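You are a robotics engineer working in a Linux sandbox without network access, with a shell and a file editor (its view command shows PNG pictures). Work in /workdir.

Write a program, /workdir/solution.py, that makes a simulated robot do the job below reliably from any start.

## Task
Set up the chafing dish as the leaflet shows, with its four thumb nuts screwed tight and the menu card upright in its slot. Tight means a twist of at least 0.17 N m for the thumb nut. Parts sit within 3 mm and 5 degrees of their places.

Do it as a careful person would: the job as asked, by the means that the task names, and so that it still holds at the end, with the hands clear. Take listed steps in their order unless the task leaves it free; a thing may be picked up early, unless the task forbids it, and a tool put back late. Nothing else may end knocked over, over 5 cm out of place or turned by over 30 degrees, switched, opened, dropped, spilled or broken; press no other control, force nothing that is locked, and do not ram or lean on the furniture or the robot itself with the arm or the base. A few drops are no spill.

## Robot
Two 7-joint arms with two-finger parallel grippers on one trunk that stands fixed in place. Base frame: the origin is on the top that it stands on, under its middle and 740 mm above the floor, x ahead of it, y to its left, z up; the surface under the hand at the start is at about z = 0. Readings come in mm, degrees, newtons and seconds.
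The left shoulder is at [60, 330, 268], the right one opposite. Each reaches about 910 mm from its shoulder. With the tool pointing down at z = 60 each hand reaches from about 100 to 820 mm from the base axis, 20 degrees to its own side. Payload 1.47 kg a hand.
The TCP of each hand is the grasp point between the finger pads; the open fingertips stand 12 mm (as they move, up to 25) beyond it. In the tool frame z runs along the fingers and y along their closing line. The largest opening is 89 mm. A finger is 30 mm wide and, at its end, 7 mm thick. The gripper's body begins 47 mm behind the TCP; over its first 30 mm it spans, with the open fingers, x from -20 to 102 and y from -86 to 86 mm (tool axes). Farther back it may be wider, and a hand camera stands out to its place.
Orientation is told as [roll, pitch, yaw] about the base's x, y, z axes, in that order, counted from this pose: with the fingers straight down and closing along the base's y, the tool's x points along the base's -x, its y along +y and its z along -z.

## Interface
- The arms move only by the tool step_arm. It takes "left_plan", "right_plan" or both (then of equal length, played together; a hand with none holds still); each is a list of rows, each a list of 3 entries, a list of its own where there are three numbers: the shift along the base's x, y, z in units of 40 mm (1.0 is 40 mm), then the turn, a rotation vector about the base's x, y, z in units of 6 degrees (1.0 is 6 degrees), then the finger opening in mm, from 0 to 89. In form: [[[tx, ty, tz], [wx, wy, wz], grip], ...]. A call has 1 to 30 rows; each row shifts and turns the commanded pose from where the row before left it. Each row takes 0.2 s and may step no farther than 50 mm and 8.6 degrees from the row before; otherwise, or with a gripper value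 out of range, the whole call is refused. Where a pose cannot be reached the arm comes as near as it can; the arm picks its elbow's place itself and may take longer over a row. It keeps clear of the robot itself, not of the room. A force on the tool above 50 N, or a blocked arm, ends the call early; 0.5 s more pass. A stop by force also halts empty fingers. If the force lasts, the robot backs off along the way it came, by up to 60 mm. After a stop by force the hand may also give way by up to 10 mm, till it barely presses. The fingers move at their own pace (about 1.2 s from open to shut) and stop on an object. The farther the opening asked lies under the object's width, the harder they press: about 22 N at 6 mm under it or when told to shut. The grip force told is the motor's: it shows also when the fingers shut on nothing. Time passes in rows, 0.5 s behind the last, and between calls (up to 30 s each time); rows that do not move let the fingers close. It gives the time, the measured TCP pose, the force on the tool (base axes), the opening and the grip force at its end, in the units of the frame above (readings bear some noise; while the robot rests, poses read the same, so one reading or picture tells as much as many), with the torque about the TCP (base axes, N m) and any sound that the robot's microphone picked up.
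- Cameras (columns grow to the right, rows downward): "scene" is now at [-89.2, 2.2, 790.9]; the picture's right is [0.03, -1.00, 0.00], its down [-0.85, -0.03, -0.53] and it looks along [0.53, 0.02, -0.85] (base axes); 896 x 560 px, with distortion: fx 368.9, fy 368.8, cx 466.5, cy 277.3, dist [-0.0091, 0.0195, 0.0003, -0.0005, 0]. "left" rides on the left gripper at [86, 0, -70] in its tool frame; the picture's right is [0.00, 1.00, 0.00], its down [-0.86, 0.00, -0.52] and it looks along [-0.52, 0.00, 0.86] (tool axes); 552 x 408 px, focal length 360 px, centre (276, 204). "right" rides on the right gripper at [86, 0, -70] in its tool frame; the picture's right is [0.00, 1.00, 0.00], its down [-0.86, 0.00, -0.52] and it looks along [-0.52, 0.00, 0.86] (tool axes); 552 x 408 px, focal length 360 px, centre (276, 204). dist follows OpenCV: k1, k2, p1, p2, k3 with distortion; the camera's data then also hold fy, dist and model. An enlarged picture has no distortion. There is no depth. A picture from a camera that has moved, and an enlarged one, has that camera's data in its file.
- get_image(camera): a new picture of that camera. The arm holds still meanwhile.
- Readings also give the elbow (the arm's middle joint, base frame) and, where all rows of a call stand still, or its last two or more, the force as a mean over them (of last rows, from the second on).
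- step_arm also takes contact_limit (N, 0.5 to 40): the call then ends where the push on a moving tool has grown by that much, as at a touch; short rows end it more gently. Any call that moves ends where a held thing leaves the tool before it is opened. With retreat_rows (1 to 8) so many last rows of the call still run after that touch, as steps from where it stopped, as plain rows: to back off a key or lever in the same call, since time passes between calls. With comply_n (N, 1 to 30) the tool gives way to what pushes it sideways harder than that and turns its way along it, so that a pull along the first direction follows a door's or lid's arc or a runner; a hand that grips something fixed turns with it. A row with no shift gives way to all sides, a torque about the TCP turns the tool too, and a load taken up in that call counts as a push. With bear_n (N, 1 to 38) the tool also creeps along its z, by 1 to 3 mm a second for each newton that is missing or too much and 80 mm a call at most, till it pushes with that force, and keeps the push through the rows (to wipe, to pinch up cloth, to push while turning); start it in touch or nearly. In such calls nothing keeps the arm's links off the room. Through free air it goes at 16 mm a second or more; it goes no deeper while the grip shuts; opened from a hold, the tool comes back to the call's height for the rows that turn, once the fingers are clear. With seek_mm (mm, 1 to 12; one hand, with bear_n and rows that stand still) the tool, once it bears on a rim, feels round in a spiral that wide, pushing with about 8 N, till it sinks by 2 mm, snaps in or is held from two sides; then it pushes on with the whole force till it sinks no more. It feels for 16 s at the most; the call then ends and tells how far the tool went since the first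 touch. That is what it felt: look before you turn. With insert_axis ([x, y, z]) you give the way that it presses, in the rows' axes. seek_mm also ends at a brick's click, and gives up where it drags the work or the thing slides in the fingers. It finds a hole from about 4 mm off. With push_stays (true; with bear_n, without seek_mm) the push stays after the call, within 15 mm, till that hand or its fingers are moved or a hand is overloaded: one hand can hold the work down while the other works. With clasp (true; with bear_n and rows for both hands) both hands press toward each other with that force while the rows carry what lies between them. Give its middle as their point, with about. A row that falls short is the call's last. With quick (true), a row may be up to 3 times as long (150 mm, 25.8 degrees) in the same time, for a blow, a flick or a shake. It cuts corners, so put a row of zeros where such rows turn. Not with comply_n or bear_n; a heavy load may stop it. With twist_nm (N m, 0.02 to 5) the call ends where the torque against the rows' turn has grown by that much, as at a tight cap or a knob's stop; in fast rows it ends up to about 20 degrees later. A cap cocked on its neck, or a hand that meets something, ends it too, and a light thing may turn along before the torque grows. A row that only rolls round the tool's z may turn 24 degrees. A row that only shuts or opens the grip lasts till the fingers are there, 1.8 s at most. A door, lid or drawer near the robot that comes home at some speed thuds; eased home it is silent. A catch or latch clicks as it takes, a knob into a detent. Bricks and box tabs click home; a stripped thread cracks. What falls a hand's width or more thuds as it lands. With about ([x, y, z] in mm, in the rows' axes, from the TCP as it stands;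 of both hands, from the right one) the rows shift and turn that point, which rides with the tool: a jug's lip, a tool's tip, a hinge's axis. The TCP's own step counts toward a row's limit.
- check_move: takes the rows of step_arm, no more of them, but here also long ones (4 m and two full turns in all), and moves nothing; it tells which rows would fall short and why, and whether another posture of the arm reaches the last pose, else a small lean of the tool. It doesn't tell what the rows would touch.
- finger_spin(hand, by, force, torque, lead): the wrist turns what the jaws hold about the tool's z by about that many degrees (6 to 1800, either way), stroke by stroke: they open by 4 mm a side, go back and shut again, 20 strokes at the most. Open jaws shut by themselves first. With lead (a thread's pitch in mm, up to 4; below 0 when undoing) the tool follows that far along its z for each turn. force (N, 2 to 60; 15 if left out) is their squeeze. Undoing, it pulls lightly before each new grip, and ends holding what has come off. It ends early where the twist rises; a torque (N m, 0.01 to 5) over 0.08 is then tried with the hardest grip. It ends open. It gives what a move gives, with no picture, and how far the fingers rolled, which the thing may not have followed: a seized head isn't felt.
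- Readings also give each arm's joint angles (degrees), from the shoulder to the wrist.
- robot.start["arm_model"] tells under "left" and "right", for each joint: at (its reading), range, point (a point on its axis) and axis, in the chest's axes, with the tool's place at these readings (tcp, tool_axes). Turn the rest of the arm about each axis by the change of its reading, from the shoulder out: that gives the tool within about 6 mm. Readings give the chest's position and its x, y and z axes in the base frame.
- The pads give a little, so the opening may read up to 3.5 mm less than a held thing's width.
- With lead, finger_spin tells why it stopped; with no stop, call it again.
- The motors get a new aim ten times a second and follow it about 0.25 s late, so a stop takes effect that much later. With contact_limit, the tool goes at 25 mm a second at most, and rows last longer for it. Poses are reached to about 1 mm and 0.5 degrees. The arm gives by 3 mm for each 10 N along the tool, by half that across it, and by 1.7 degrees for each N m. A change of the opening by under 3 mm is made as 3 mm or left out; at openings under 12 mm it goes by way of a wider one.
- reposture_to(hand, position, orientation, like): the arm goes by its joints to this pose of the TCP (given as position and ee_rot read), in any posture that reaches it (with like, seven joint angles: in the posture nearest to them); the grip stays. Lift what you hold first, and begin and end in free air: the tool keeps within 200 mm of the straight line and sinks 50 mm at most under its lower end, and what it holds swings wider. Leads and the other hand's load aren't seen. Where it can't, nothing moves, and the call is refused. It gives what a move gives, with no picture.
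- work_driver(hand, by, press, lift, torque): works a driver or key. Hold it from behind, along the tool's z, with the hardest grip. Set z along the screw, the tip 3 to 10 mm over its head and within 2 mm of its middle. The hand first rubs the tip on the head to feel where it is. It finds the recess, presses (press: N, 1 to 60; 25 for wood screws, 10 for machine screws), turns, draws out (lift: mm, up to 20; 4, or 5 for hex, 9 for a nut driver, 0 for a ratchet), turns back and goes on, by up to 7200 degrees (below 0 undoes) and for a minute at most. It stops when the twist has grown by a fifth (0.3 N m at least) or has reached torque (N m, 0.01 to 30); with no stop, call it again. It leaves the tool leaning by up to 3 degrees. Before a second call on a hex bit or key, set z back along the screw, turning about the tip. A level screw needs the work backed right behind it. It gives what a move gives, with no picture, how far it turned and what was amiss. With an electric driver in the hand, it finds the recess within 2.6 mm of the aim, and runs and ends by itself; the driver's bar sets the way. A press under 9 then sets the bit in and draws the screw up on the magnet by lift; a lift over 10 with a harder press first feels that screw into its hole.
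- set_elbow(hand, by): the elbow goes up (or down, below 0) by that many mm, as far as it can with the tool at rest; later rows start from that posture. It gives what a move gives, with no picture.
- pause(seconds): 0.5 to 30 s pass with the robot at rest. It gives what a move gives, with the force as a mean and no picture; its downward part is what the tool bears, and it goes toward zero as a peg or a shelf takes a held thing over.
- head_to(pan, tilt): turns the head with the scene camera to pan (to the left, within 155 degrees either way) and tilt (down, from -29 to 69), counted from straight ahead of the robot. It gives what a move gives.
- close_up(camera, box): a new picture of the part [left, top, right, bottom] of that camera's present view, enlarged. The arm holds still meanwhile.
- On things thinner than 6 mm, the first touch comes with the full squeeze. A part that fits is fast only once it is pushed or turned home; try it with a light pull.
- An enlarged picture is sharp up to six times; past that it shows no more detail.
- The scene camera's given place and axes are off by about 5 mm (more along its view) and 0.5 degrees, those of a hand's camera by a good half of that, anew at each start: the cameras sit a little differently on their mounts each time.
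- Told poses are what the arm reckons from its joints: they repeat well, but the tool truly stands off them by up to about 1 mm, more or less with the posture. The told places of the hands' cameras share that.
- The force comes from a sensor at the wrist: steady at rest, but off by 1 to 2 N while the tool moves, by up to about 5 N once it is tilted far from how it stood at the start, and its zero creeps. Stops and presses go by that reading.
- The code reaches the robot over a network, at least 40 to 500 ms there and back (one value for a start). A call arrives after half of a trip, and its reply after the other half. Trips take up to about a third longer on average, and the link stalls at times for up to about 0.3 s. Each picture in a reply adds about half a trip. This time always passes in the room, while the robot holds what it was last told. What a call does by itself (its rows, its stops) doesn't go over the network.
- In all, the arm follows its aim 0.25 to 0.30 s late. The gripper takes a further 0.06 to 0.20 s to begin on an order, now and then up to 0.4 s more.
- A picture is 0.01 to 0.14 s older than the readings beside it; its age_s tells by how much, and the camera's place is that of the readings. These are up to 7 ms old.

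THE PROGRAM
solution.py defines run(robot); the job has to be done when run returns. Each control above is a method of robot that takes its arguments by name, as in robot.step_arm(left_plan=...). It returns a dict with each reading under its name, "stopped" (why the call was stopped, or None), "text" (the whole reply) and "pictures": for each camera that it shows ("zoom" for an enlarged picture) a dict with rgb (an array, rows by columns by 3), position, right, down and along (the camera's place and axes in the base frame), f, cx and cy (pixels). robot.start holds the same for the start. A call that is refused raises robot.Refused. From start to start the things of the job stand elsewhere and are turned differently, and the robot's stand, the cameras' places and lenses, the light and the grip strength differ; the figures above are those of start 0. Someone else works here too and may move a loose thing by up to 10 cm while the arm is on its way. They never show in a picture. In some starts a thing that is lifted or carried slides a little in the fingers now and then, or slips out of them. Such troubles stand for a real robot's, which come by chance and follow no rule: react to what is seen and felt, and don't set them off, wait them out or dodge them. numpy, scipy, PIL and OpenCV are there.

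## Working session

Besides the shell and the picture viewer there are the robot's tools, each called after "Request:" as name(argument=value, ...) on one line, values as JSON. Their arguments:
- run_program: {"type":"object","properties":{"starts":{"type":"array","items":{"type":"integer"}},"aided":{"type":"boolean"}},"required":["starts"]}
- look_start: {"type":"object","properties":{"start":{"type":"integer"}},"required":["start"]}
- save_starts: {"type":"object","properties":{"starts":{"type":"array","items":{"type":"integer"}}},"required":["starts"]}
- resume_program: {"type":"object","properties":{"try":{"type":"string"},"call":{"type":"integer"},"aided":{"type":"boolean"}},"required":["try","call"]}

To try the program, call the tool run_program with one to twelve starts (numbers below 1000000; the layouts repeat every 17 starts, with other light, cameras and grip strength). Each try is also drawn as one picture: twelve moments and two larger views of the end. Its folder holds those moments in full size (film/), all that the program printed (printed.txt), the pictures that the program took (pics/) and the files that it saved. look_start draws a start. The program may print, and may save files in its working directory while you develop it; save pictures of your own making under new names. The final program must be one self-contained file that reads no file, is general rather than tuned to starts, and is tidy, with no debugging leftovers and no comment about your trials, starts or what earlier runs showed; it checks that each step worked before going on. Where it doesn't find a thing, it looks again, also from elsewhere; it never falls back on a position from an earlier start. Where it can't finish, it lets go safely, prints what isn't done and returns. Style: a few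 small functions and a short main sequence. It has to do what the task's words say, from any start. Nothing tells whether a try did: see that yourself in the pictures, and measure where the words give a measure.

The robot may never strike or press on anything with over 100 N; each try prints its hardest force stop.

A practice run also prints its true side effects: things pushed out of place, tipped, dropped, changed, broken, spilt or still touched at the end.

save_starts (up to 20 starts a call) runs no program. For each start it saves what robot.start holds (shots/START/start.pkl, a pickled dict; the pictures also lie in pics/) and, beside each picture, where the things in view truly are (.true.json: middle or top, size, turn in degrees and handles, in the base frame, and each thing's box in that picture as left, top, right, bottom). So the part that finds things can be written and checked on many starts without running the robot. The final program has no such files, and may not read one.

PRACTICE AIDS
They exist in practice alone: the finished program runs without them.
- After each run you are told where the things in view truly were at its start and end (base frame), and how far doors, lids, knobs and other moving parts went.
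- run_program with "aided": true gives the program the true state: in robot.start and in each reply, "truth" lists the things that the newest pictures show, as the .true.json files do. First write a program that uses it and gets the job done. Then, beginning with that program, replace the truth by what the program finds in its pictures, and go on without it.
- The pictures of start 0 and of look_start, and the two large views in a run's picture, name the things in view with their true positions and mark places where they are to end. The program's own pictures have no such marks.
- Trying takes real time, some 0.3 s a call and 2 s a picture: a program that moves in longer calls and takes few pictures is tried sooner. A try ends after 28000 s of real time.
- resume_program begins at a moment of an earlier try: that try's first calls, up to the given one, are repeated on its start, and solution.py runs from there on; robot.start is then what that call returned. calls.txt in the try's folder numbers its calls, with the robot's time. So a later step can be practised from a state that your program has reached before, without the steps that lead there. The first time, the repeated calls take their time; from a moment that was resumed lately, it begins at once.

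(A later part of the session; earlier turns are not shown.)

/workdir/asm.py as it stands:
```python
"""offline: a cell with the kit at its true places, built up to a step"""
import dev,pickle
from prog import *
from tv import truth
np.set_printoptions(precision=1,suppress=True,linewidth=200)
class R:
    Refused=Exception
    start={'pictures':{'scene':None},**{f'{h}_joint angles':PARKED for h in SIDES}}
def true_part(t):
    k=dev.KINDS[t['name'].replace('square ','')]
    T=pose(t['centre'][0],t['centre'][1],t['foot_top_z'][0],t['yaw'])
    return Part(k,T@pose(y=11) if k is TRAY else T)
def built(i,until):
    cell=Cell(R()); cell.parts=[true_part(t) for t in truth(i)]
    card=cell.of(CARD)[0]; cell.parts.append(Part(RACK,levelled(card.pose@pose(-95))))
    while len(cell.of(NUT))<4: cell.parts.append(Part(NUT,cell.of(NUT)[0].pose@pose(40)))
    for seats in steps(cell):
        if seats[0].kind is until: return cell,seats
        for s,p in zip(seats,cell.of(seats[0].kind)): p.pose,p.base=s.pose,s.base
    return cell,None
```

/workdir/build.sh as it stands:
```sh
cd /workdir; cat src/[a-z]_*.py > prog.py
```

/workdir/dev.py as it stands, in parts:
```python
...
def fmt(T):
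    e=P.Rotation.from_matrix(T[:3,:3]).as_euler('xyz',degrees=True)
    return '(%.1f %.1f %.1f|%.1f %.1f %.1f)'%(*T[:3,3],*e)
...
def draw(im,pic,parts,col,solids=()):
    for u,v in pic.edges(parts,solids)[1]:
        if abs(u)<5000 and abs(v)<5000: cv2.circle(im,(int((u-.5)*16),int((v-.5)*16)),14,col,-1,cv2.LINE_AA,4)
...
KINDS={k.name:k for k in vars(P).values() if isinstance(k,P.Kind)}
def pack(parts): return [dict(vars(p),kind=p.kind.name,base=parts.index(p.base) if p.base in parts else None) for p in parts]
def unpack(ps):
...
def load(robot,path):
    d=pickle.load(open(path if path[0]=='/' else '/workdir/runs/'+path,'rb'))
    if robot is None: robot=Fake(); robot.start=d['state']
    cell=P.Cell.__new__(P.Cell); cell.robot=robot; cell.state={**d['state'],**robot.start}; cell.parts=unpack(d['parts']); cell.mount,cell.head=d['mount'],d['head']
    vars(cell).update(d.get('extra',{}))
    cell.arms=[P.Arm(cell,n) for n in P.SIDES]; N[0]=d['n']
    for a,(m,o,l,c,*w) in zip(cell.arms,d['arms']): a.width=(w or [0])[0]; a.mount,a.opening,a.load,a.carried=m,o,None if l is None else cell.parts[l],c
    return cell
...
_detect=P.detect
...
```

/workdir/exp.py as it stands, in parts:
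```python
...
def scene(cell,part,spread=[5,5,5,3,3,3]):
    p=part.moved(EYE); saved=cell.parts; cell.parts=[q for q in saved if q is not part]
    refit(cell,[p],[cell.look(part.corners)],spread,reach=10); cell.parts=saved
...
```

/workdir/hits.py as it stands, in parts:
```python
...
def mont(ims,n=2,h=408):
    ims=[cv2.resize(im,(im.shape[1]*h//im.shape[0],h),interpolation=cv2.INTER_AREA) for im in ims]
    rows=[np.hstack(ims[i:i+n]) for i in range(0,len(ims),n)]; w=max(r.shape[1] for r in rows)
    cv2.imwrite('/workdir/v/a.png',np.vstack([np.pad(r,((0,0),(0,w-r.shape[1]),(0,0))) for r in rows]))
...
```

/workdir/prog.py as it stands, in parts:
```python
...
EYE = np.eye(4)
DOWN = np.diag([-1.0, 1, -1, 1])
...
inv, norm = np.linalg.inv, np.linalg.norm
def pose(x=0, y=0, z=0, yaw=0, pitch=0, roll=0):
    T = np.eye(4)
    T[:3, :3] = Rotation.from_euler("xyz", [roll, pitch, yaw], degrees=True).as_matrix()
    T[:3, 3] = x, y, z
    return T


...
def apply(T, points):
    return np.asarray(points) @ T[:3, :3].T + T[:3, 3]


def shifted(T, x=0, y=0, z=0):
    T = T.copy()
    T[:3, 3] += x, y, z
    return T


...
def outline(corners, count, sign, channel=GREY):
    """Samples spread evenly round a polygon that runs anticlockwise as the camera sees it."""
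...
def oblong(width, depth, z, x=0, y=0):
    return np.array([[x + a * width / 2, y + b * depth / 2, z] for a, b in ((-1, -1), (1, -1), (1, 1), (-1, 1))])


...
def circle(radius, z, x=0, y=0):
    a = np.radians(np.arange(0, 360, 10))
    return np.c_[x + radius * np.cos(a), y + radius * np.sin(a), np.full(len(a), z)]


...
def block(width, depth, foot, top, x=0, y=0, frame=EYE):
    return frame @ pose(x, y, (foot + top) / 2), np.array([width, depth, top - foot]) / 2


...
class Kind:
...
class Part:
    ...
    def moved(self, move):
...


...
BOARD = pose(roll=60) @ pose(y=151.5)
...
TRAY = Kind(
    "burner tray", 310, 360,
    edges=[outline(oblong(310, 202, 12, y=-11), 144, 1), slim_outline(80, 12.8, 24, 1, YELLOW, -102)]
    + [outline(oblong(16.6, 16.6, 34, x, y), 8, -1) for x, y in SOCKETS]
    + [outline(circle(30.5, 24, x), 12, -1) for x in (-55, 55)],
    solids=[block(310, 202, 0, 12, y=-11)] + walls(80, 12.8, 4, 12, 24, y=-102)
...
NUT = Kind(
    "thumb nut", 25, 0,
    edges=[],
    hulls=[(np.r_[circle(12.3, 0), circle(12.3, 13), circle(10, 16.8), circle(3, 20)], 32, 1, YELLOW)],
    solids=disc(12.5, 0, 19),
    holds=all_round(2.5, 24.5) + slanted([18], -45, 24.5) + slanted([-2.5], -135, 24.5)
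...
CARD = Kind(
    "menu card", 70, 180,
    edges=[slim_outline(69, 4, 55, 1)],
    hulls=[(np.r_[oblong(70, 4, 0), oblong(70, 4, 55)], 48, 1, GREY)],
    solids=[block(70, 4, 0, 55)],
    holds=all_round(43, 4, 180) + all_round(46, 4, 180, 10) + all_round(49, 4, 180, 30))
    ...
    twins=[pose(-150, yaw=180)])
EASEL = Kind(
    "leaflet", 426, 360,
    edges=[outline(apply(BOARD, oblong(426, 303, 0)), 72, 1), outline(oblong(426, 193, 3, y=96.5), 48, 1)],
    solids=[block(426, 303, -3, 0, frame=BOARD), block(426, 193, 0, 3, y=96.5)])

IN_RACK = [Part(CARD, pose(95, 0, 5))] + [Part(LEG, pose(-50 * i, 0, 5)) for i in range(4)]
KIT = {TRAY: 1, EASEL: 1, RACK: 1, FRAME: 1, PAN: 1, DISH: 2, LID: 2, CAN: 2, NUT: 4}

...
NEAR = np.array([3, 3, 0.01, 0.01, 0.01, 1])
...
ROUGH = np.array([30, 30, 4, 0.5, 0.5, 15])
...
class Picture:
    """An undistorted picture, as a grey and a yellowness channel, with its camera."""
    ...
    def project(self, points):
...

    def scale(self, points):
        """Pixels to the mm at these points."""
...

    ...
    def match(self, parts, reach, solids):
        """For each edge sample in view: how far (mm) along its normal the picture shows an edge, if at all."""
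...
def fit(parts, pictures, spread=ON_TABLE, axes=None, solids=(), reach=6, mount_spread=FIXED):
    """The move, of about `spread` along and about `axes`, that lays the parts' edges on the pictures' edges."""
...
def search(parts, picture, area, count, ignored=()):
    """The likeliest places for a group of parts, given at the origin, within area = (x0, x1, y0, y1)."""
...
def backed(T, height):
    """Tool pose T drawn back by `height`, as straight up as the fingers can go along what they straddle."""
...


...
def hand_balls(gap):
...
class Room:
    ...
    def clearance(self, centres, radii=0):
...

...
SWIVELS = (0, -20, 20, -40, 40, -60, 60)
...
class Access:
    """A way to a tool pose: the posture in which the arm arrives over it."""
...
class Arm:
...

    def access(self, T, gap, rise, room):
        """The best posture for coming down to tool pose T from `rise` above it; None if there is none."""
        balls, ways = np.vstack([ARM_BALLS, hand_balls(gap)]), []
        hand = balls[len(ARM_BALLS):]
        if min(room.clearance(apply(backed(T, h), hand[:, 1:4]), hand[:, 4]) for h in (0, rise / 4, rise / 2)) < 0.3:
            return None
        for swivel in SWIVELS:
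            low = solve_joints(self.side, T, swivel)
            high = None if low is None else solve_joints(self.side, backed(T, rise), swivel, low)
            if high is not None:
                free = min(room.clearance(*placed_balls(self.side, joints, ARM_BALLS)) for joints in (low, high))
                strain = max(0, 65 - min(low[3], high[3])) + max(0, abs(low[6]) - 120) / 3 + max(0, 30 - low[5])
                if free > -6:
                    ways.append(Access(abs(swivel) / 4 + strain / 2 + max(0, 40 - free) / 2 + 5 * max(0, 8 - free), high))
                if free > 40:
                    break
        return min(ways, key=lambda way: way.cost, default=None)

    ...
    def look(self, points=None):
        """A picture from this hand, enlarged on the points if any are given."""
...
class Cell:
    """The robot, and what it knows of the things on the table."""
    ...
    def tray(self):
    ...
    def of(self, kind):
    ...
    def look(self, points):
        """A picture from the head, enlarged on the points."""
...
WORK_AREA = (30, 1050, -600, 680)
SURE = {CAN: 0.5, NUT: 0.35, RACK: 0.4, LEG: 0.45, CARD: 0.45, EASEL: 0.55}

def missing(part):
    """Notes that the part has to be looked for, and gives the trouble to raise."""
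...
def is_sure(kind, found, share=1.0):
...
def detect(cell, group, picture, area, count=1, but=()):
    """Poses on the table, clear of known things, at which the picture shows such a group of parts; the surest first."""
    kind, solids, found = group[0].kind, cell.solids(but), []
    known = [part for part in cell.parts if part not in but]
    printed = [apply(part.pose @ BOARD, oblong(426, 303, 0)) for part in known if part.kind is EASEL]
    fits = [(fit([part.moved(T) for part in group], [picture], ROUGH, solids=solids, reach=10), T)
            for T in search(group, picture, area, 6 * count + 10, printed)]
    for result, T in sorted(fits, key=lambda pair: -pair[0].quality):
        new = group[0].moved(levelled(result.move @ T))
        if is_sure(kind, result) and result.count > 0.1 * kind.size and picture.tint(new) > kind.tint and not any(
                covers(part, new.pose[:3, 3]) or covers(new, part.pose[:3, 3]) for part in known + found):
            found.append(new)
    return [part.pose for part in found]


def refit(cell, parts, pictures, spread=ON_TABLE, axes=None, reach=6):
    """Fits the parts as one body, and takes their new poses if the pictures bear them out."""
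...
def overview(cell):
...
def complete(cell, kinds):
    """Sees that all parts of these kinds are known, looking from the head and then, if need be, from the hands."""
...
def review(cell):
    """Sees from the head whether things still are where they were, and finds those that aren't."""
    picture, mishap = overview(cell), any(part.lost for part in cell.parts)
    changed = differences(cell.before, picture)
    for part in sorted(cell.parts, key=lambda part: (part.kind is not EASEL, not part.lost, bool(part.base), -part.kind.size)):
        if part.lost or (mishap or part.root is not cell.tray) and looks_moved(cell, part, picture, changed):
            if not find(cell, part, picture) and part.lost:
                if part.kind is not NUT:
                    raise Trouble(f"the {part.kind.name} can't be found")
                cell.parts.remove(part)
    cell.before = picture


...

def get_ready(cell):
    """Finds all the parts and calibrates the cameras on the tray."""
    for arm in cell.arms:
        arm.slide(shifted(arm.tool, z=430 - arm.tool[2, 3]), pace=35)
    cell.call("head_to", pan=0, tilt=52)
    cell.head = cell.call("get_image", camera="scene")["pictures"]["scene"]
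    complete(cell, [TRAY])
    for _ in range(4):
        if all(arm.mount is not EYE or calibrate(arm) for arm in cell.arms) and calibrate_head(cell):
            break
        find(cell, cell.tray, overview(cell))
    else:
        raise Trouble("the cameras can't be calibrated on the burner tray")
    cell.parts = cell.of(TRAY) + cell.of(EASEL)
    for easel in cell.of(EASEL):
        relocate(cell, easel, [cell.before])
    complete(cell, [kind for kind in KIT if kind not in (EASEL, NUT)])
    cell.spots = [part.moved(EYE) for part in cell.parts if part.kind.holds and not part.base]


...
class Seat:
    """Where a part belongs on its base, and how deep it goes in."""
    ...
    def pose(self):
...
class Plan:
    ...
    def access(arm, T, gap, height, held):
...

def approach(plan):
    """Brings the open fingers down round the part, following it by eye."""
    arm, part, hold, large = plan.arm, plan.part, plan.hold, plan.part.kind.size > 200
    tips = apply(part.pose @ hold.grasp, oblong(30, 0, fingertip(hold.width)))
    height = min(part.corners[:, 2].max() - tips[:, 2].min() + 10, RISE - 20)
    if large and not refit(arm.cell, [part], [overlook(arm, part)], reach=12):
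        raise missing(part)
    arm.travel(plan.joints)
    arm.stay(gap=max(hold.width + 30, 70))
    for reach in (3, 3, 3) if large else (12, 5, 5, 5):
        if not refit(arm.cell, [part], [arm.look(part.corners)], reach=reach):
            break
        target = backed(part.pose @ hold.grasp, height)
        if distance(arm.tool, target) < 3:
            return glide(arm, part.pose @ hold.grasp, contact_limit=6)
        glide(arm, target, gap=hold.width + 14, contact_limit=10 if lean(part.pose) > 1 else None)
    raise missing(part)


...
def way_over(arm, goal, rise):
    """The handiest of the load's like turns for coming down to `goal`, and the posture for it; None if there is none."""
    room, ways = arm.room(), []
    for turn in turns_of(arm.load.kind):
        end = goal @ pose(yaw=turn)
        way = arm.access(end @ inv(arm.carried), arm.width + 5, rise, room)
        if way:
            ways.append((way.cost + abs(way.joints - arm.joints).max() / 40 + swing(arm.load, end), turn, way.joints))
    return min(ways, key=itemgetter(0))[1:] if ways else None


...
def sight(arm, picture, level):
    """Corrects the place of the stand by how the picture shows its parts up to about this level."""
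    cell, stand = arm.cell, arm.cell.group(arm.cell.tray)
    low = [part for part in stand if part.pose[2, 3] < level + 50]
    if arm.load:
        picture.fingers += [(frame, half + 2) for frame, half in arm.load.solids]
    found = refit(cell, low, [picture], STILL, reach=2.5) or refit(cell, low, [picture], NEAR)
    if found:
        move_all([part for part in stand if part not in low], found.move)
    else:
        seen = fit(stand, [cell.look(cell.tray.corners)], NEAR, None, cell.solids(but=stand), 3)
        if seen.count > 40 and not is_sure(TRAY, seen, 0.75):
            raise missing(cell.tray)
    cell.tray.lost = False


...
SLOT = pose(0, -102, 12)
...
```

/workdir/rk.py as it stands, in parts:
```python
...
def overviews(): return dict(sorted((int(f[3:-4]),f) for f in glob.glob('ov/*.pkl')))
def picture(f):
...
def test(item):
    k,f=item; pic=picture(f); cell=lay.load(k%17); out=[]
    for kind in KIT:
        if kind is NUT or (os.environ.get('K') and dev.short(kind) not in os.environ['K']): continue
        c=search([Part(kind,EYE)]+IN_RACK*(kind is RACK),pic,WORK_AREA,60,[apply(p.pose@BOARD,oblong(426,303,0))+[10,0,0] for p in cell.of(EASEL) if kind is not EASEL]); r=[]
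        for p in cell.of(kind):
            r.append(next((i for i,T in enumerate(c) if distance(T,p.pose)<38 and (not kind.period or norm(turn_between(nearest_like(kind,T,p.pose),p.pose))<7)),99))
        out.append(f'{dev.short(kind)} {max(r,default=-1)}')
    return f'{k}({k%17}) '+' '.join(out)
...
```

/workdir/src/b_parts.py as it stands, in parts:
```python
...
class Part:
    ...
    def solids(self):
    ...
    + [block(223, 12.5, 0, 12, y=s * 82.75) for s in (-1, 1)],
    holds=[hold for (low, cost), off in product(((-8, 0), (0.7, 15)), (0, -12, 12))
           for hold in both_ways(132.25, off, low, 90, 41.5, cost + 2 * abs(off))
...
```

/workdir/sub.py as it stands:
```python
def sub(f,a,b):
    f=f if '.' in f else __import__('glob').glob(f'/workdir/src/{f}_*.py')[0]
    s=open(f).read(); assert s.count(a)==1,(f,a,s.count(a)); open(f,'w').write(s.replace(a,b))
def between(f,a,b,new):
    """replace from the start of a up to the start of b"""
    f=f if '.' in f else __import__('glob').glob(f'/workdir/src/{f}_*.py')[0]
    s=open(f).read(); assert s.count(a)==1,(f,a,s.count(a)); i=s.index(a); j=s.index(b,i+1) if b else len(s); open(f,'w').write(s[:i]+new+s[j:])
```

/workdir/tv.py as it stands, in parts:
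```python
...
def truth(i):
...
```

```bash
cd /workdir && export OMP_NUM_THREADS=1 && sed -n 1302,1320p runs/028_start86/log.txt | grep -A1 "^#" | grep "^  " | cut -c1-110; cat > t1.py <<'E'
import dev
from prog import *
cell=dev.load(None,'028_start86/s/card.pkl'); arm=cell.arms[0]; card=cell.of(CARD)[0]
for angle in (15,17,19,21):
    sunk = (4.8 - 4 * np.cos(np.radians(angle))) / np.sin(np.radians(angle))
    local = SLOT @ pose(y=-2.4, z=12, roll=angle) @ pose(y=2, z=-sunk)
    seat = Seat(CARD, cell.tray, shifted(local, y=0.7), sunk, 1)
    room=arm.room(but=[card])
    for hold in CARD.holds:
      for yaw in (0,180):
        T=seat.pose@pose(yaw=yaw)@hold.grasp; hand=hand_balls(9)
        c=[min(room.clearance(apply(backed(T, h), hand_balls(g)[:, 1:4]), hand[:, 4]) for h in (0, 15,30)) for g in (9,13)]
        w=arm.access(T,9,seat.rise,room)
        if w and hold.cost<32: print(angle,dev.fmt(hold.grasp@DOWN),yaw,round(hold.cost),np.round(c,1),round(w.cost),round(norm(apply(backed(T,seat.rise),[0,0,-247])-[60,330,268])))
E
python t1.py
```

```text
     t1445.8/2055 [711.0, 207.9, 175.1] [0.1, 12.0, 94.5] F [-0.3, 1.2, 0.4] M [-0.17, 0.0, 0.01] gap 49.7 0.0
     t1447.2/2056 [711.2, 208.3, 175.3] [0.1, 11.9, 94.5] F [0.0, 0.8, 0.4] M [-0.13, 0.02, 0.0] gap 69.7 0.1 
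   fit menu card 1 OK q0.84 n58 (714.2 209.0 5.0|0.0 0.0 94.7) d [ 3.01  2.36 -0.  ] [-0.    0.    0.25] err[ 
     t1448.9/2058 [714.1, 210.7, 97.7] [-0.2, 12.0, 94.9] F [-0.1, 0.7, 0.6] M [-0.09, 0.0, 0.01] gap 17.6 0.2
   fit menu card 1 OK q0.83 n71 (714.4 209.5 5.0|0.0 0.0 94.7) d [0.17 0.51 0.  ] [-0.    0.   -0.02] err[ 0.4
     t1450.6/2060 [713.8, 211.9, 74.5] [-0.1, 11.9, 94.4] F [0.3, 0.8, 0.1] M [-0.13, 0.06, 0.0] gap 17.6 0.1 
     t1452.0/2061 [713.8, 211.9, 74.4] [-0.1, 11.9, 94.4] F [0.3, 0.8, 0.2] M [-0.13, 0.06, 0.0] gap 4.0 25.6 
   fit menu card 1 OK q0.83 n71 (714.3 209.9 5.0|-0.1 -0.0 94.3) d [-0.06  0.37  0.  ] [ 0.01 -0.14 -0.38] err
     t1454.2/2064 [713.4, 212.0, 109.9] [-0.1, 11.9, 94.4] F [0.0, 0.4, 0.0] M [-0.07, 0.01, 0.0] gap 4.0 25.8
15 (-2.0 0.0 73.1|0.0 -12.0 0.0) 180 20 [0.9 0.6] 4 692
15 (2.0 0.0 73.1|0.0 12.0 0.0) 0 20 [0.9 0.6] 4 692
15 (2.0 -0.0 73.1|0.0 -12.0 180.0) 0 20 [0.9 0.6] 4 692
15 (-2.0 0.0 73.1|0.0 12.0 180.0) 180 20 [0.9 0.6] 4 692
15 (0.0 0.0 73.6|0.0 0.0 0.0) 0 30 [2.2 1.1] 12 708
15 (0.0 0.0 73.6|0.0 0.0 0.0) 180 30 [2.2 1.1] 12 708
15 (0.0 0.0 73.6|0.0 0.0 180.0) 0 30 [2.2 1.1] 12 708
15 (0.0 0.0 73.6|0.0 0.0 180.0) 180 30 [2.2 1.1] 12 708
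17 (-2.0 0.0 70.1|0.0 -12.0 0.0) 180 10 [0.6 0.4] 9 702
17 (2.0 0.0 70.1|0.0 12.0 0.0) 0 10 [0.6 0.4] 9 702
17 (2.0 -0.0 70.1|0.0 -12.0 180.0) 0 10 [0.6 0.4] 9 702
17 (-2.0 0.0 70.1|0.0 12.0 180.0) 180 10 [0.6 0.4] 9 702
17 (-3.9 0.0 74.5|0.0 -24.0 0.0) 180 29 [2.2 1.9] 3 688
17 (-2.0 0.0 73.1|0.0 -12.0 0.0) 180 20 [3.6 3.2] 10 703
17 (2.0 0.0 73.1|0.0 12.0 0.0) 0 20 [3.6 3.2] 10 703
17 (3.9 0.0 74.5|0.0 24.0 0.0) 0 29 [2.2 1.9] 3 688
17 (3.9 -0.0 74.5|0.0 -24.0 180.0) 0 29 [2.2 1.9] 3 688
17 (2.0 -0.0 73.1|0.0 -12.0 180.0) 0 20 [3.6 3.2] 10 703
17 (-2.0 0.0 73.1|0.0 12.0 180.0) 180 20 [3.6 3.2] 10 703
17 (-3.9 0.0 74.5|0.0 24.0 180.0) 180 29 [2.2 1.9] 3 688
19 (-3.9 0.0 71.5|0.0 -24.0 0.0) 180 19 [1.4 1.1] 9 698
19 (3.9 0.0 71.5|0.0 24.0 0.0) 0 19 [1.4 1.1] 9 698
19 (3.9 -0.0 71.5|0.0 -24.0 180.0) 0 19 [1.4 1.1] 9 698
19 (-3.9 0.0 71.5|0.0 24.0 180.0) 180 19 [1.4 1.1] 9 698
19 (-3.9 0.0 74.5|0.0 -24.0 0.0) 180 29 [4.3 4.1] 10 699
19 (3.9 0.0 74.5|0.0 24.0 0.0) 0 29 [4.3 4.1] 10 699
19 (3.9 -0.0 74.5|0.0 -24.0 180.0) 0 29 [4.3 4.1] 10 699
19 (-3.9 0.0 74.5|0.0 24.0 180.0) 180 29 [4.3 4.1] 10 699
21 (-3.9 0.0 71.5|0.0 -24.0 0.0) 180 19 [4.  3.6] 19 708
21 (3.9 0.0 71.5|0.0 24.0 0.0) 0 19 [4.  3.6] 19 708
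21 (3.9 -0.0 71.5|0.0 -24.0 180.0) 0 19 [4.  3.6] 19 708
21 (-3.9 0.0 71.5|0.0 24.0 180.0) 180 19 [4.  3.6] 19 708
21 (-3.9 0.0 74.5|0.0 -24.0 0.0) 180 29 [6.9 6.5] 20 710
21 (3.9 0.0 74.5|0.0 24.0 0.0) 0 29 [6.9 6.5] 20 710
21 (3.9 -0.0 74.5|0.0 -24.0 180.0) 0 29 [6.9 6.5] 20 710
21 (-3.9 0.0 74.5|0.0 24.0 180.0) 180 29 [6.9 6.5] 20 710
```

```bash
cd /workdir && export OMP_NUM_THREADS=1 && python - <<'E'
from sub import *
sub('e','''    def access(self, T, gap, rise, room):''','''    def access(self, T, gap, rise, room, margin=0.3):''')
sub('e','''        if min(room.clearance(apply(backed(T, h), hand[:, 1:4]), hand[:, 4]) for h in (0, rise / 4, rise / 2)) < 0.3:
            return None
        for swivel in SWIVELS:
''','''        play = min(room.clearance(apply(backed(T, h), hand[:, 1:4]), hand[:, 4]) for h in (0, rise / 4, rise / 2))
        for swivel in SWIVELS if play > margin else ():
''')
sub('e','''                if free > -6:
                    ways.append(Access(abs(swivel) / 4 + strain / 2 + max(0, 40 - free) / 2 + 5 * max(0, 8 - free), high))
''','''                cramp = 6 * max(0, 2.5 - play) + max(0, 40 - free) / 2 + 5 * max(0, 8 - free)
                if free > -6:
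                    ways.append(Access(abs(swivel) / 4 + strain / 2 + cramp, high))
''')
sub('b','((-8, 0), (0.7, 15))','((-8, 0), (0.7, 4))')
sub('g','arm.access(end @ inv(arm.carried), arm.width + 5, rise, room)','arm.access(end @ inv(arm.carried), arm.width + 5, rise, room, -1.2)')
sub('g','''    else:
        seen = fit(stand, [cell.look(cell.tray.corners)], NEAR, None, cell.solids(but=stand), 3)
        if seen.count > 40 and not is_sure(TRAY, seen, 0.75):
            raise missing(cell.tray)
''','''    elif is_gone(cell, stand):
        raise missing(cell.tray)
''')
sub('g','''def approach(plan):''','''def is_gone(cell, parts):
    """Whether the head has a view of where these parts should be, and doesn't see them there."""
    seen = fit(parts, [cell.look(parts[0].corners)], NEAR, None, cell.solids(but=parts), 3)
    return seen.count > 40 and not is_sure(parts[0].kind, seen, 0.75)


def approach(plan):''')
sub('g','''        if not refit(arm.cell, [part], [arm.look(part.corners)], reach=reach):
            break
''','''        if not refit(cell, [part], [arm.look(part.corners)], reach=reach) and (not large or is_gone(cell, [part])):
            break
''')
sub('g','''    arm, part, hold, large = plan.arm, plan.part, plan.hold, plan.part.kind.size > 200
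''','''    cell, arm, part, hold, large = plan.arm.cell, plan.arm, plan.part, plan.hold, plan.part.kind.size > 200
''')
sub('g','if large and not refit(arm.cell, [part]','if large and not refit(cell, [part]')
E
sh build.sh; python - <<'E'
import cv2,numpy as np,glob
ims=[cv2.imread(glob.glob(f'/workdir/shots/{i}/pics/*scene.png')[0])[60:480,200:800] for i in (2,14,15)]
cv2.imwrite('/workdir/v/a.png',np.hstack(ims))
E
python - <<'E'
from tv import truth
for i in (2,14,15):
    print(i,[(t['name'],[round(v) for v in t['centre']],t['yaw'],t['tilt']) for t in truth(i) if t['tilt']>1 or 'tray' in t['name'] or 'frame' in t['name'] or 'pan' in t['name']],len(truth(i)))
E
```

```text
2 [('burner tray', [522, -91, 17], 134.0, 0), ('square leg', [707, 5, 62], 141.0, 33), ('square leg', [657, 22, 63], 141.0, 25), ('pan frame', [909, -268, 6], 134.0, 0), ('water pan', [695, -391, 35], 143.0, 0), ('menu card', [568, 99, 32], 141.0, 9)] 16
14 [('burner tray', [537, -117, 17], 131.0, 0), ('pan frame', [900, -285, 6], 135.0, 0), ('water pan', [709, -410, 35], 142.0, 0)] 16
15 [('burner tray', [545, -101, 17], 133.0, 0), ('pan frame', [872, -249, 6], 136.0, 0), ('water pan', [717, -405, 35], 127.0, 0), ('menu card', [585, 86, 32], 144.0, 9)] 16
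```

View /workdir/v/a.png

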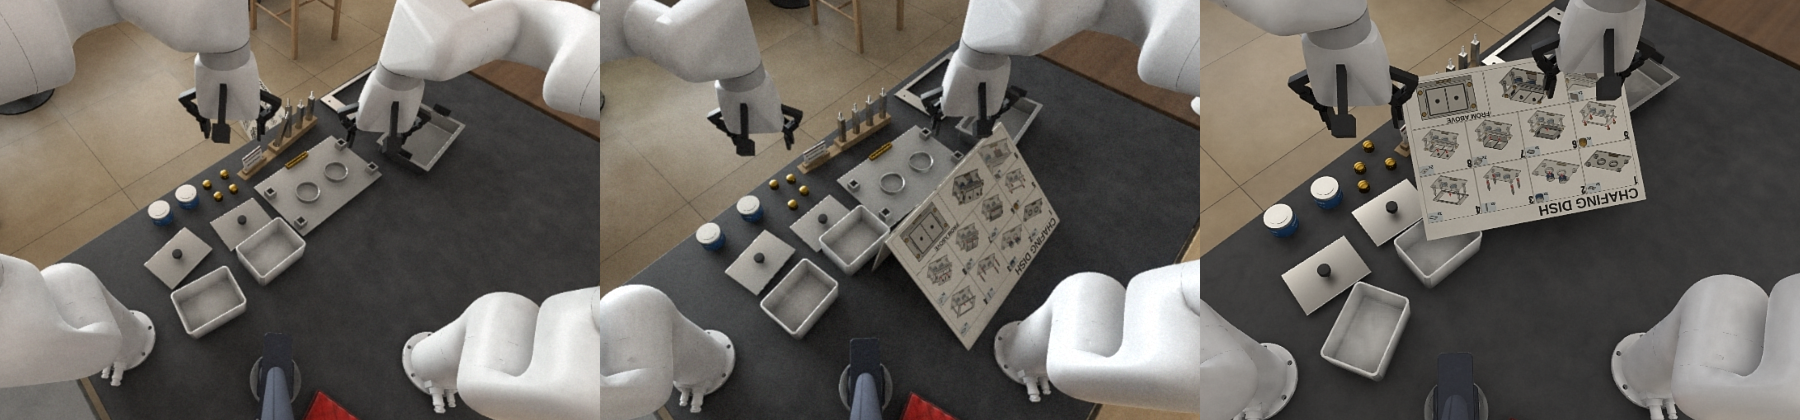

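```bash
cd /workdir && export OMP_NUM_THREADS=1 && python - <<'E'
from sub import *
between('b','EASEL = Kind(','IN_RACK =','''EASELS = [Kind(                                     # standing, or tipped on its back
    "leaflet", 426, 360,
    edges=[outline(apply(T @ BOARD, oblong(426, 303, 0)), 72, 1), outline(apply(T, oblong(426, 193, 3, y=96.5)), 48, 1)],
    solids=[block(426, 303, -3, 0, frame=T @ BOARD), block(426, 193, 0, 3, y=96.5, frame=T)])
    for T in (pose(y=-96.5), pose(y=-132, roll=-98.9) @ pose(y=-193))]

''')
sub('b','KIT = {TRAY: 1, EASEL: 1, ','KIT = {TRAY: 1, ')
sub('f','CARD: 0.45, EASEL: 0.55}','CARD: 0.45} | dict.fromkeys(EASELS, 0.55)')
sub('f','[apply(part.pose @ BOARD, oblong(426, 303, 0)) for part in known if part.kind is EASEL]','[part.corners for part in known if part.kind in EASELS]')
sub('f','part.kind is not EASEL, not part.lost','part.kind not in EASELS, not part.lost')
sub('f','''def get_ready(cell):''','''def note_easel(cell, picture):
    """Notes the leaflet's easel, if it is on the table, as a thing to keep clear of."""
    for kind in EASELS:
        for T in detect(cell, [Part(kind, EYE)], picture, WORK_AREA):
            return cell.parts.append(Part(kind, T))


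def get_ready(cell):''')
sub('f','''    complete(cell, [TRAY])
''','''    note_easel(cell, overview(cell))
    complete(cell, [TRAY])
''')
between('f','    cell.parts = cell.of(TRAY) + cell.of(EASEL)','    cell.spots =','''    cell.parts = cell.of(TRAY)
    note_easel(cell, cell.before)
    complete(cell, [kind for kind in KIT if kind is not NUT])
''')
E
sh build.sh; grep -n "EASEL\b" *.py src/* | grep -v "^prog" | cut -c1-120; cat > t1.py <<'E'
import dev,pickle,os
from prog import *
from hits import mont
from tv import truth
from asm import R,true_part
dev.SAVE[0]=False; ims=[]
for i in (14,15,2,0):
    cell=Cell(R())
    d=pickle.load(open(f'shots/{i}/start.pkl','rb'))['pictures']['scene']
    K=np.array([[d['f'],0,d['cx']],[0,d.get('fy',d['f']),d['cy']],[0,0,1]]); K2=K.copy(); K2[1,1]=d['f']
    d=dict(d,rgb=cv2.undistort(d['rgb'],K,np.array(d.get('dist',[0,0,0,0.])),None,K2))
    pic=Picture(d)
    for kind,col in zip(EASELS,((0,0,255),(0,255,0))):
        g=[Part(kind,EYE)]
        r,T=max([(fit([p.moved(T) for p in g],[pic],ROUGH,reach=10),T) for T in search(g,pic,WORK_AREA,16)],key=lambda a:a[0].quality*(a[0].count>42))
        print(i,round(r.quality,2),r.count,dev.fmt(r.move@T)); dev.draw(pic.im,pic,[Part(kind,r.move@T)],col)
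    ims.append(pic.im[60:480,200:800])
mont(ims,2,420)
E
python t1.py
```

```text
fr2.py:12:    cell=lay.load(i); seat=lay.build(cell,FRAME)[0]; fr=cell.of(FRAME)[0]; arm=cell.arms[1]; e=cell.of(EASEL)[
lay.py:14:    E=dev._detect(cell,[Part(EASEL,EYE)],pic,(100,700,-600,300),but=cell.parts)
lay.py:17:    if E: cell.parts.append(Part(EASEL,shifted(E[0],*off)))
rk.py:13:        c=search([Part(kind,EYE)]+IN_RACK*(kind is RACK),pic,WORK_AREA,60,[apply(p.pose@BOARD,oblong(426,303,0)
tv.py:15:    for kind,n in {**KIT,EASEL:1}.items():
14 0.54 68 (612.1 -40.0 3.4|-0.1 0.6 134.7)
14 0.76 99 (315.8 -261.2 0.5|0.8 -0.6 137.2)
15 0.66 97 (446.3 -131.9 3.0|-0.1 -0.5 -80.1)
15 0.58 96 (477.9 -125.9 12.3|0.0 0.2 100.1)
2 0.42 52 (609.8 -568.8 -0.0|0.0 0.0 45.8)
2 0.47 61 (816.3 -463.6 -0.1|-0.1 -0.5 -103.3)
0 0.97 113 (358.8 -390.9 5.1|-0.0 -0.1 138.1)
0 0.67 60 (587.9 860.9 -0.0|-0.0 0.3 -50.6)
```

View /workdir/v/a.png

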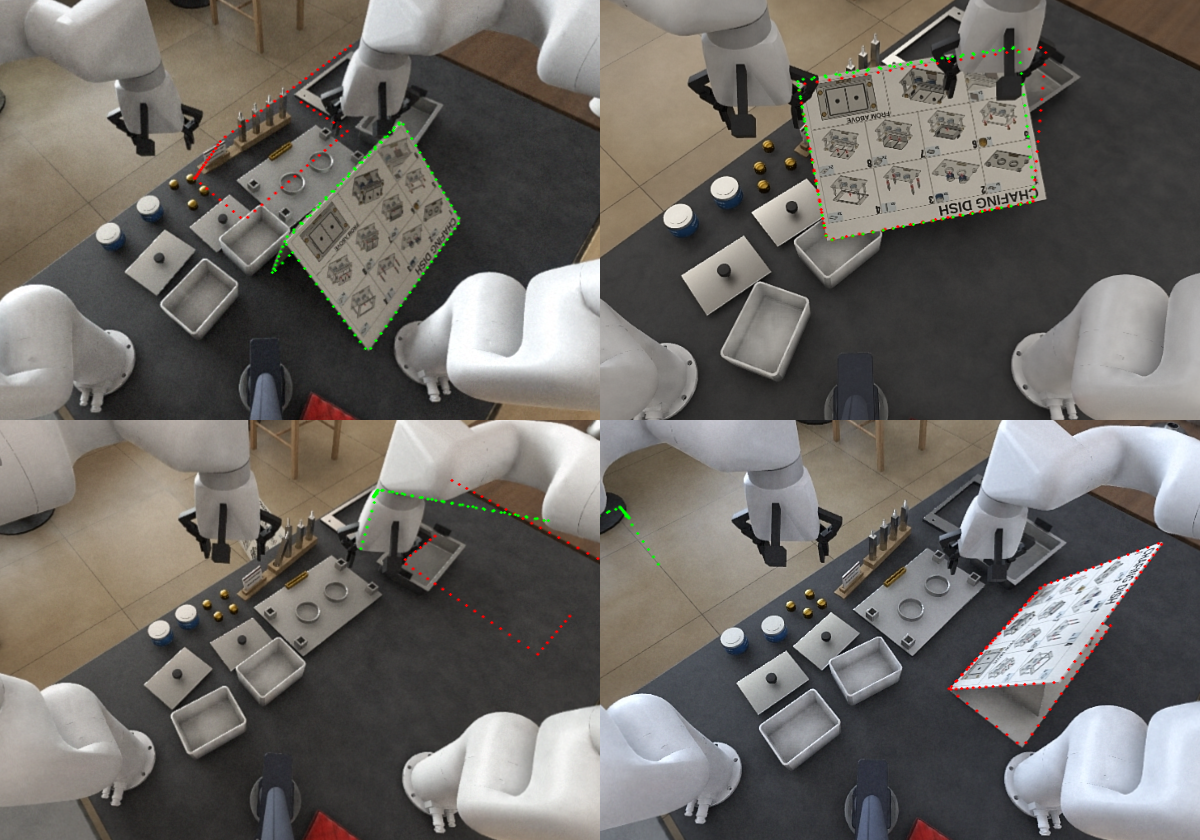

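```bash
cd /workdir && export OMP_NUM_THREADS=1 && python - <<'E'
from sub import *
sub('f','result.count > 0.1 * kind.size','result.count > kind.size / 6')
sub('f','dict.fromkeys(EASELS, 0.55)','dict.fromkeys(EASELS, 0.62)')
sub('f','CARD: 0.45} | dict.fromkeys(EASELS, 0.62)','CARD: 0.45}')
sub('dev.py',"def pack(parts): return [dict(vars(p),kind=p.kind.name,","KINDS.update(leaflet=P.EASELS[0],tipped=P.EASELS[1])\ndef pack(parts): return [dict(vars(p),kind='tipped' if p.kind is P.EASELS[1] else p.kind.name,")
sub('lay.py',"    E=dev._detect(cell,[Part(EASEL,EYE)]","    EASEL=EASELS[i in(14,15)]; E=dev._detect(cell,[Part(EASEL,EYE)]")
sub('rk.py',"[apply(p.pose@BOARD,oblong(426,303,0))+[10,0,0] for p in cell.of(EASEL) if kind is not EASEL]","[p.corners+[10,0,0] for p in cell.of(EASELS[0])]")
E
sh build.sh; python lay.py | tr '\n' ';'; cat > t1.py <<'E'
import rk,dev
from prog import *
for k,f in rk.overviews().items():
    pic=rk.picture(f); out=[]
    for kind in EASELS:
        g=[Part(kind,EYE)]
        r=sorted([(round(r.quality,2),r.count) for r in [fit([p.moved(T) for p in g],[pic],ROUGH,reach=10) for T in search(g,pic,WORK_AREA,16)] if r.count>71],reverse=True)
        out.append(r[:1])
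    print(k,*[f'{q:.2f}/{n}' for o in out for q,n in o],end='; ',flush=True)
E
python t1.py & cat fake.py; python fake.py 14; wait
```

```text
3 [9. 4. 0.] (268.9 -287.5 0.0|0.0 0.0 137.4) 2;0 [-4.  5.  0.] (355.0 -386.0 0.0|0.0 0.0 138.1) 2;4 [ 5. -3.  0.] (264.5 -282.7 0.0|0.0 0.0 128.1) 2;1 [ 8. -9.  0.] None 2;5 [-6.  3.  0.] (215.7 -1.2 0.0|0.0 0.0 76.1) 2;2 [5. 3. 0.] None 2;9 [ 0. -2.  0.] (385.6 -396.0 0.0|0.0 0.0 140.2) 2;6 [-2.  4.  0.] (311.4 -338.2 0.0|0.0 0.0 132.2) 2;10 [-10.   9.   0.] (334.8 -360.2 0.0|0.0 0.0 133.3) 2;7 [-1. -1.  0.] (320.1 -357.8 0.0|0.0 0.0 133.8) 2;11 [1. 5. 0.] (359.0 -402.2 0.0|0.0 0.0 135.5) 2;8 [-3.  1.  0.] (340.6 -345.8 0.0|0.0 0.0 135.9) 2;15 [0. 0. 0.] None 3;12 [ 5. -7.  0.] (360.4 -377.0 0.0|0.0 0.0 135.4) 2;16 [ 1. -4.  0.] (273.8 -275.6 0.0|0.0 0.0 113.7) 2;13 [-13.  -5.   0.] (247.7 -38.7 0.0|0.0 0.0 93.9) 2;14 [-3.  0.  0.] (312.7 -260.8 0.0|0.0 0.0 137.2) 2;"""offline: a kinematic stand-in for the robot, with vision stubbed out"""
import dev,lay,sys,time
import prog as P
from prog import *
class Fake:
    Refused=KeyError
    def __init__(s,cell,verbose=False): s.cell=cell; s.v=verbose; s.worst={}; s.n=0; s.path=[]; s.notes=[]
    def put(s,arm,q,gap=None):
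        T=link_frames(arm.side,q)[TOOL]
        r={f'{arm.name}_position':T[:3,3],f'{arm.name}_ee_rot':Rotation.from_matrix((T@DOWN)[:3,:3]).as_euler('xyz',degrees=True),f'{arm.name}_joint angles':q,'stopped':None,'time':0}
        if gap is not None: r[f'{arm.name}_finger_gap']=gap
        s.path.append(T[:3,3]); return r
    def watch(s,arm,q,what):
        c=arm.room().clearance(*placed_balls(arm.side,q,ARM_BALLS))
        if c<s.worst.get('arm',(99,))[0]: s.worst['arm']=(round(c),what)
    def reposture_to(s,hand,position,orientation,like):
        arm=s.cell.arms[hand=='right']; s.n+=1
        for q in np.linspace(arm.joints,like,8): s.watch(arm,q,'travel')
        if s.v: print('   rep',hand,np.round(like),np.round(position),np.round(orientation),arm.load and f'lean{lean(link_frames(arm.side,like)[7]@arm.carried):.0f}')
        return s.put(arm,np.array(like))
    def finger_spin(s,hand,**k): return {'stopped':'torque asked'}
    def step_arm(s,left_plan=None,right_plan=None,about=None,**k):
        arm=s.cell.arms[right_plan is not None]; rows=left_plan or right_plan; q=arm.joints.copy(); T=arm.tool; s.n+=1; stop=None
        for t,w,g in rows:
            T=shifted(from_twist(np.r_[0,0,0,6*np.array(w)])@shifted(T,*-T[:3,3]),*(T[:3,3]+40*np.array(t)))
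            for _ in range(20):
                F=link_frames(arm.side,q); miss=np.r_[T[:3,3]-F[7,:3,3],200*np.radians(turn_between(F[7],T))]
                if abs(miss).max()<.02: break
                ax=np.array([F[i,:3,1] if i%2 else arm.side*F[i,:3,2] for i in range(7)])
                J=np.vstack([np.cross(ax,F[7,:3,3]-F[:7,:3,3]).T,200*ax.T]); d=np.degrees(J.T@np.linalg.solve(J@J.T+np.eye(6),miss))
                q=np.clip(q+d*min(1,5/abs(d).max()),*LIMITS)
            if abs(miss).max()>2 and not stop: stop=1; s.notes.append(f'short{abs(miss).max():.0f}@{sys._getframe(4).f_code.co_name}/{sys._getframe(5).f_code.co_name}')
            s.watch(arm,q,'slide')
        if s.v: print('   step',arm.name,np.round(q),np.round(T[:3,3]),g)
        return s.put(arm,q,g if g else s.width)
def stub(cell,verbose=False):
    R=cell.robot=Fake(cell,verbose)
    class Pic: fingers=[]
    P.Arm.look=P.Cell.look=lambda *a:Pic()
    P.refit=lambda *a,**k:Fit(EYE,1,99,EYE); P.aligned=P.sight=P.check_load=lambda *a,**k:None
    P.review=lambda cell:[setattr(p,'lost',False) for p in cell.parts]; P.complete=lambda *a:None
    if not hasattr(P,'_approach'): P._approach=P.approach
    def approach(plan): R.width=plan.hold.width; P._approach(plan)
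    def lower(arm,level,limit=6): arm.slide(shifted(arm.tool,z=max(level,0)-arm.load.pose[2,3]),pace=10); return 0
    P.approach=approach; P.lower=lower
    if not hasattr(P,'_centre'): P._centre=P.centre
    def centre(cell,seat,part):
        part.pose=shifted(part.pose,1.2,1.2); P._centre(cell,seat,part)
        if part.nudges!=1: R.notes.append(f'nudges{part.nudges}')
    P.centre=centre
    if not hasattr(P,'_ease'): P._ease=P.ease
    def ease(cell,part,shifts,cost):
        c=cost(); r=P._ease(cell,part,shifts,cost)
        if c>37: R.notes.append(f'cost {c:.0f}>{cost():.0f}')
        return r
    P.ease=ease
    if not hasattr(P,'_view'): P._view=P.Arm.viewpoint
    def viewpoint(arm,point,span,*a):
        r=P._view(arm,point,span,*a)
        if r is None and not a: R.notes.append('noview')
        if r is not None and a: R.notes.append(f'side{a[0][0]}')
        return r
    P.Arm.viewpoint=viewpoint
    return R
def whole(i,verbose=None,plans=False):
    cell=lay.load(i); out=[]
    for x,y,_ in np.vstack([circle(r,0,*cell.of(NUT)[0].pose[:2,3]) for r in (50,70,90,120)]):
        if len(cell.of(NUT))<4 and Room(cell.solids()).clearance(np.array([[x,y,10.]]))>38: cell.parts.append(Part(NUT,pose(x,y)))
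    R=stub(cell); P.print=lambda *a:R.notes.append(str(a[0])[14:]); dev.log=lambda *a:R.notes.append(' '.join(map(str,a[1:5]))) if a[0]=='== PLAN' and plans else None
    P.carry=dev._carry; dev.RNG[0]=np.random.default_rng(0)
    def stage(name,f):
        R.worst={}; R.path=[]; R.n=0; R.notes=[]; R.v=name==verbose; t=time.process_time()
        try: f(); P.clear_hands(cell)
        except Trouble as e: R.notes.append(f'FAILED {e}')
        w=R.worst.get('arm',(99,''))
        if w[0]<15 or R.notes or name=='frame': out.append(f"   {name} {w} calls{R.n} {time.process_time()-t:.0f}s {sorted(set(R.notes))[-6:]}")
        return not any('FAILED' in n for n in R.notes)
    stage('tray',lambda:P.set_tray(cell)); n=0
    while (seat:=next(P.open_seats(cell),None)) and n<17 and stage(dev.short(seat.kind),lambda:P.fill(cell,seat)): n+=1
    return '\n'.join([f'{i}: {n}']+out)
if __name__=='__main__':
    from multiprocessing import Pool
    a=sys.argv[1:]
    if a and not a[-1].isdigit(): print(whole(int(a[0]),a[1],True))
    else:
        for l in Pool(2,maxtasksperchild=1).imap(whole,map(int,a or [0,1,3,4,5,6,7,8,9,10,11,12,13,16])): print(l,flush=True)
18 0.76/96 0.50/93; 35 0.66/96 0.56/91; 14: 17
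   frame (7, 'travel') calls29 1s ['side120', 'side240']
40 0.74/108 0.39/94; 41 0.73/103; 47 0.84/98 0.58/85; 56 0.77/97 0.48/96; 57 0.96/107 0.65/97; 58 0.96/103 0.34/97; 71 0.97/110 0.32/96; 74 0.75/107 0.64/97; 75 0.91/104 0.62/97; 86 0.75/96 0.52/96; 89 0.96/115 0.63/97; 95 0.72/102 0.34/96; 101 0.89/92 0.62/97; 
```

```bash
cd /workdir && export OMP_NUM_THREADS=1 && python - <<'E'
from sub import *
between('f','    for kind in EASELS:\n        for T in','def get_ready','''    found = [Part(kind, T) for kind in EASELS for T in detect(cell, [Part(kind, EYE)], picture, WORK_AREA)]
    cell.parts += sorted(found, key=lambda easel: -fit([easel], [picture], ROUGH).quality)[:1]


''')
E
sh build.sh; cat > t1.py <<'E'
import rk,dev
from prog import *
from hits import mont
ims=[]
for k in (35,41,95,86):
    pic=rk.picture(f'ov/{k}.pkl'); g=[Part(EASELS[0],EYE)]
    r,T=max([(fit([p.moved(T) for p in g],[pic],ROUGH,reach=10),T) for T in search(g,pic,WORK_AREA,16)],key=lambda a:a[0].quality*(a[0].count>71))
    pts,n,off,found=pic.match([g[0].moved(r.move@T)],6,[]); hit=found&(abs(off)<np.maximum(.7,1.1/pic.scale(pts)))
    print(k,dev.fmt(r.move@T),np.round(off[found&~hit],1))
    for (u,v),h in zip(pic.project(pts),hit): cv2.circle(pic.im,(int((u-.5)*16),int((v-.5)*16)),22,(0,255,0) if h else (0,0,255),-1,cv2.LINE_AA,4)
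    ims.append(pic.im[160:,200:])
mont(ims,2,403)
E
python t1.py
```

```text
35 (217.2 11.9 4.9|-0.4 -0.3 76.2) [-3.8 -3.6 -3.4 -3.2 -3.  -2.8 -2.6 -2.4 -2.2 -2.  -1.8 -1.6 -1.4 -1.2 -2.2 -2.1 -2.1 -1.6  1.8 -2.9 -2.6 -2.4 -2.  -1.8 -1.4 -1.4]
41 (317.4 -362.2 5.4|-0.0 -0.4 134.1) [-2.  -2.3 -2.5 -2.2 -2.1 -1.8 -1.7 -1.8  4.8]
95 (333.0 -368.6 10.3|-0.1 -0.3 133.2) [-2.7 -2.4 -2.1 -2.3 -2.1 -2.1 -1.9  5. ]
86 (220.7 26.2 2.1|-0.1 -0.3 76.4) [-3.5 -3.4 -3.4 -3.4 -3.2 -3.2 -3.1 -3.1 -3.  -2.9 -2.9 -2.8 -2.7 -2.7 -2.6 -2.6 -2.5  2.9  3.   3.1  3.2  3.2]
```

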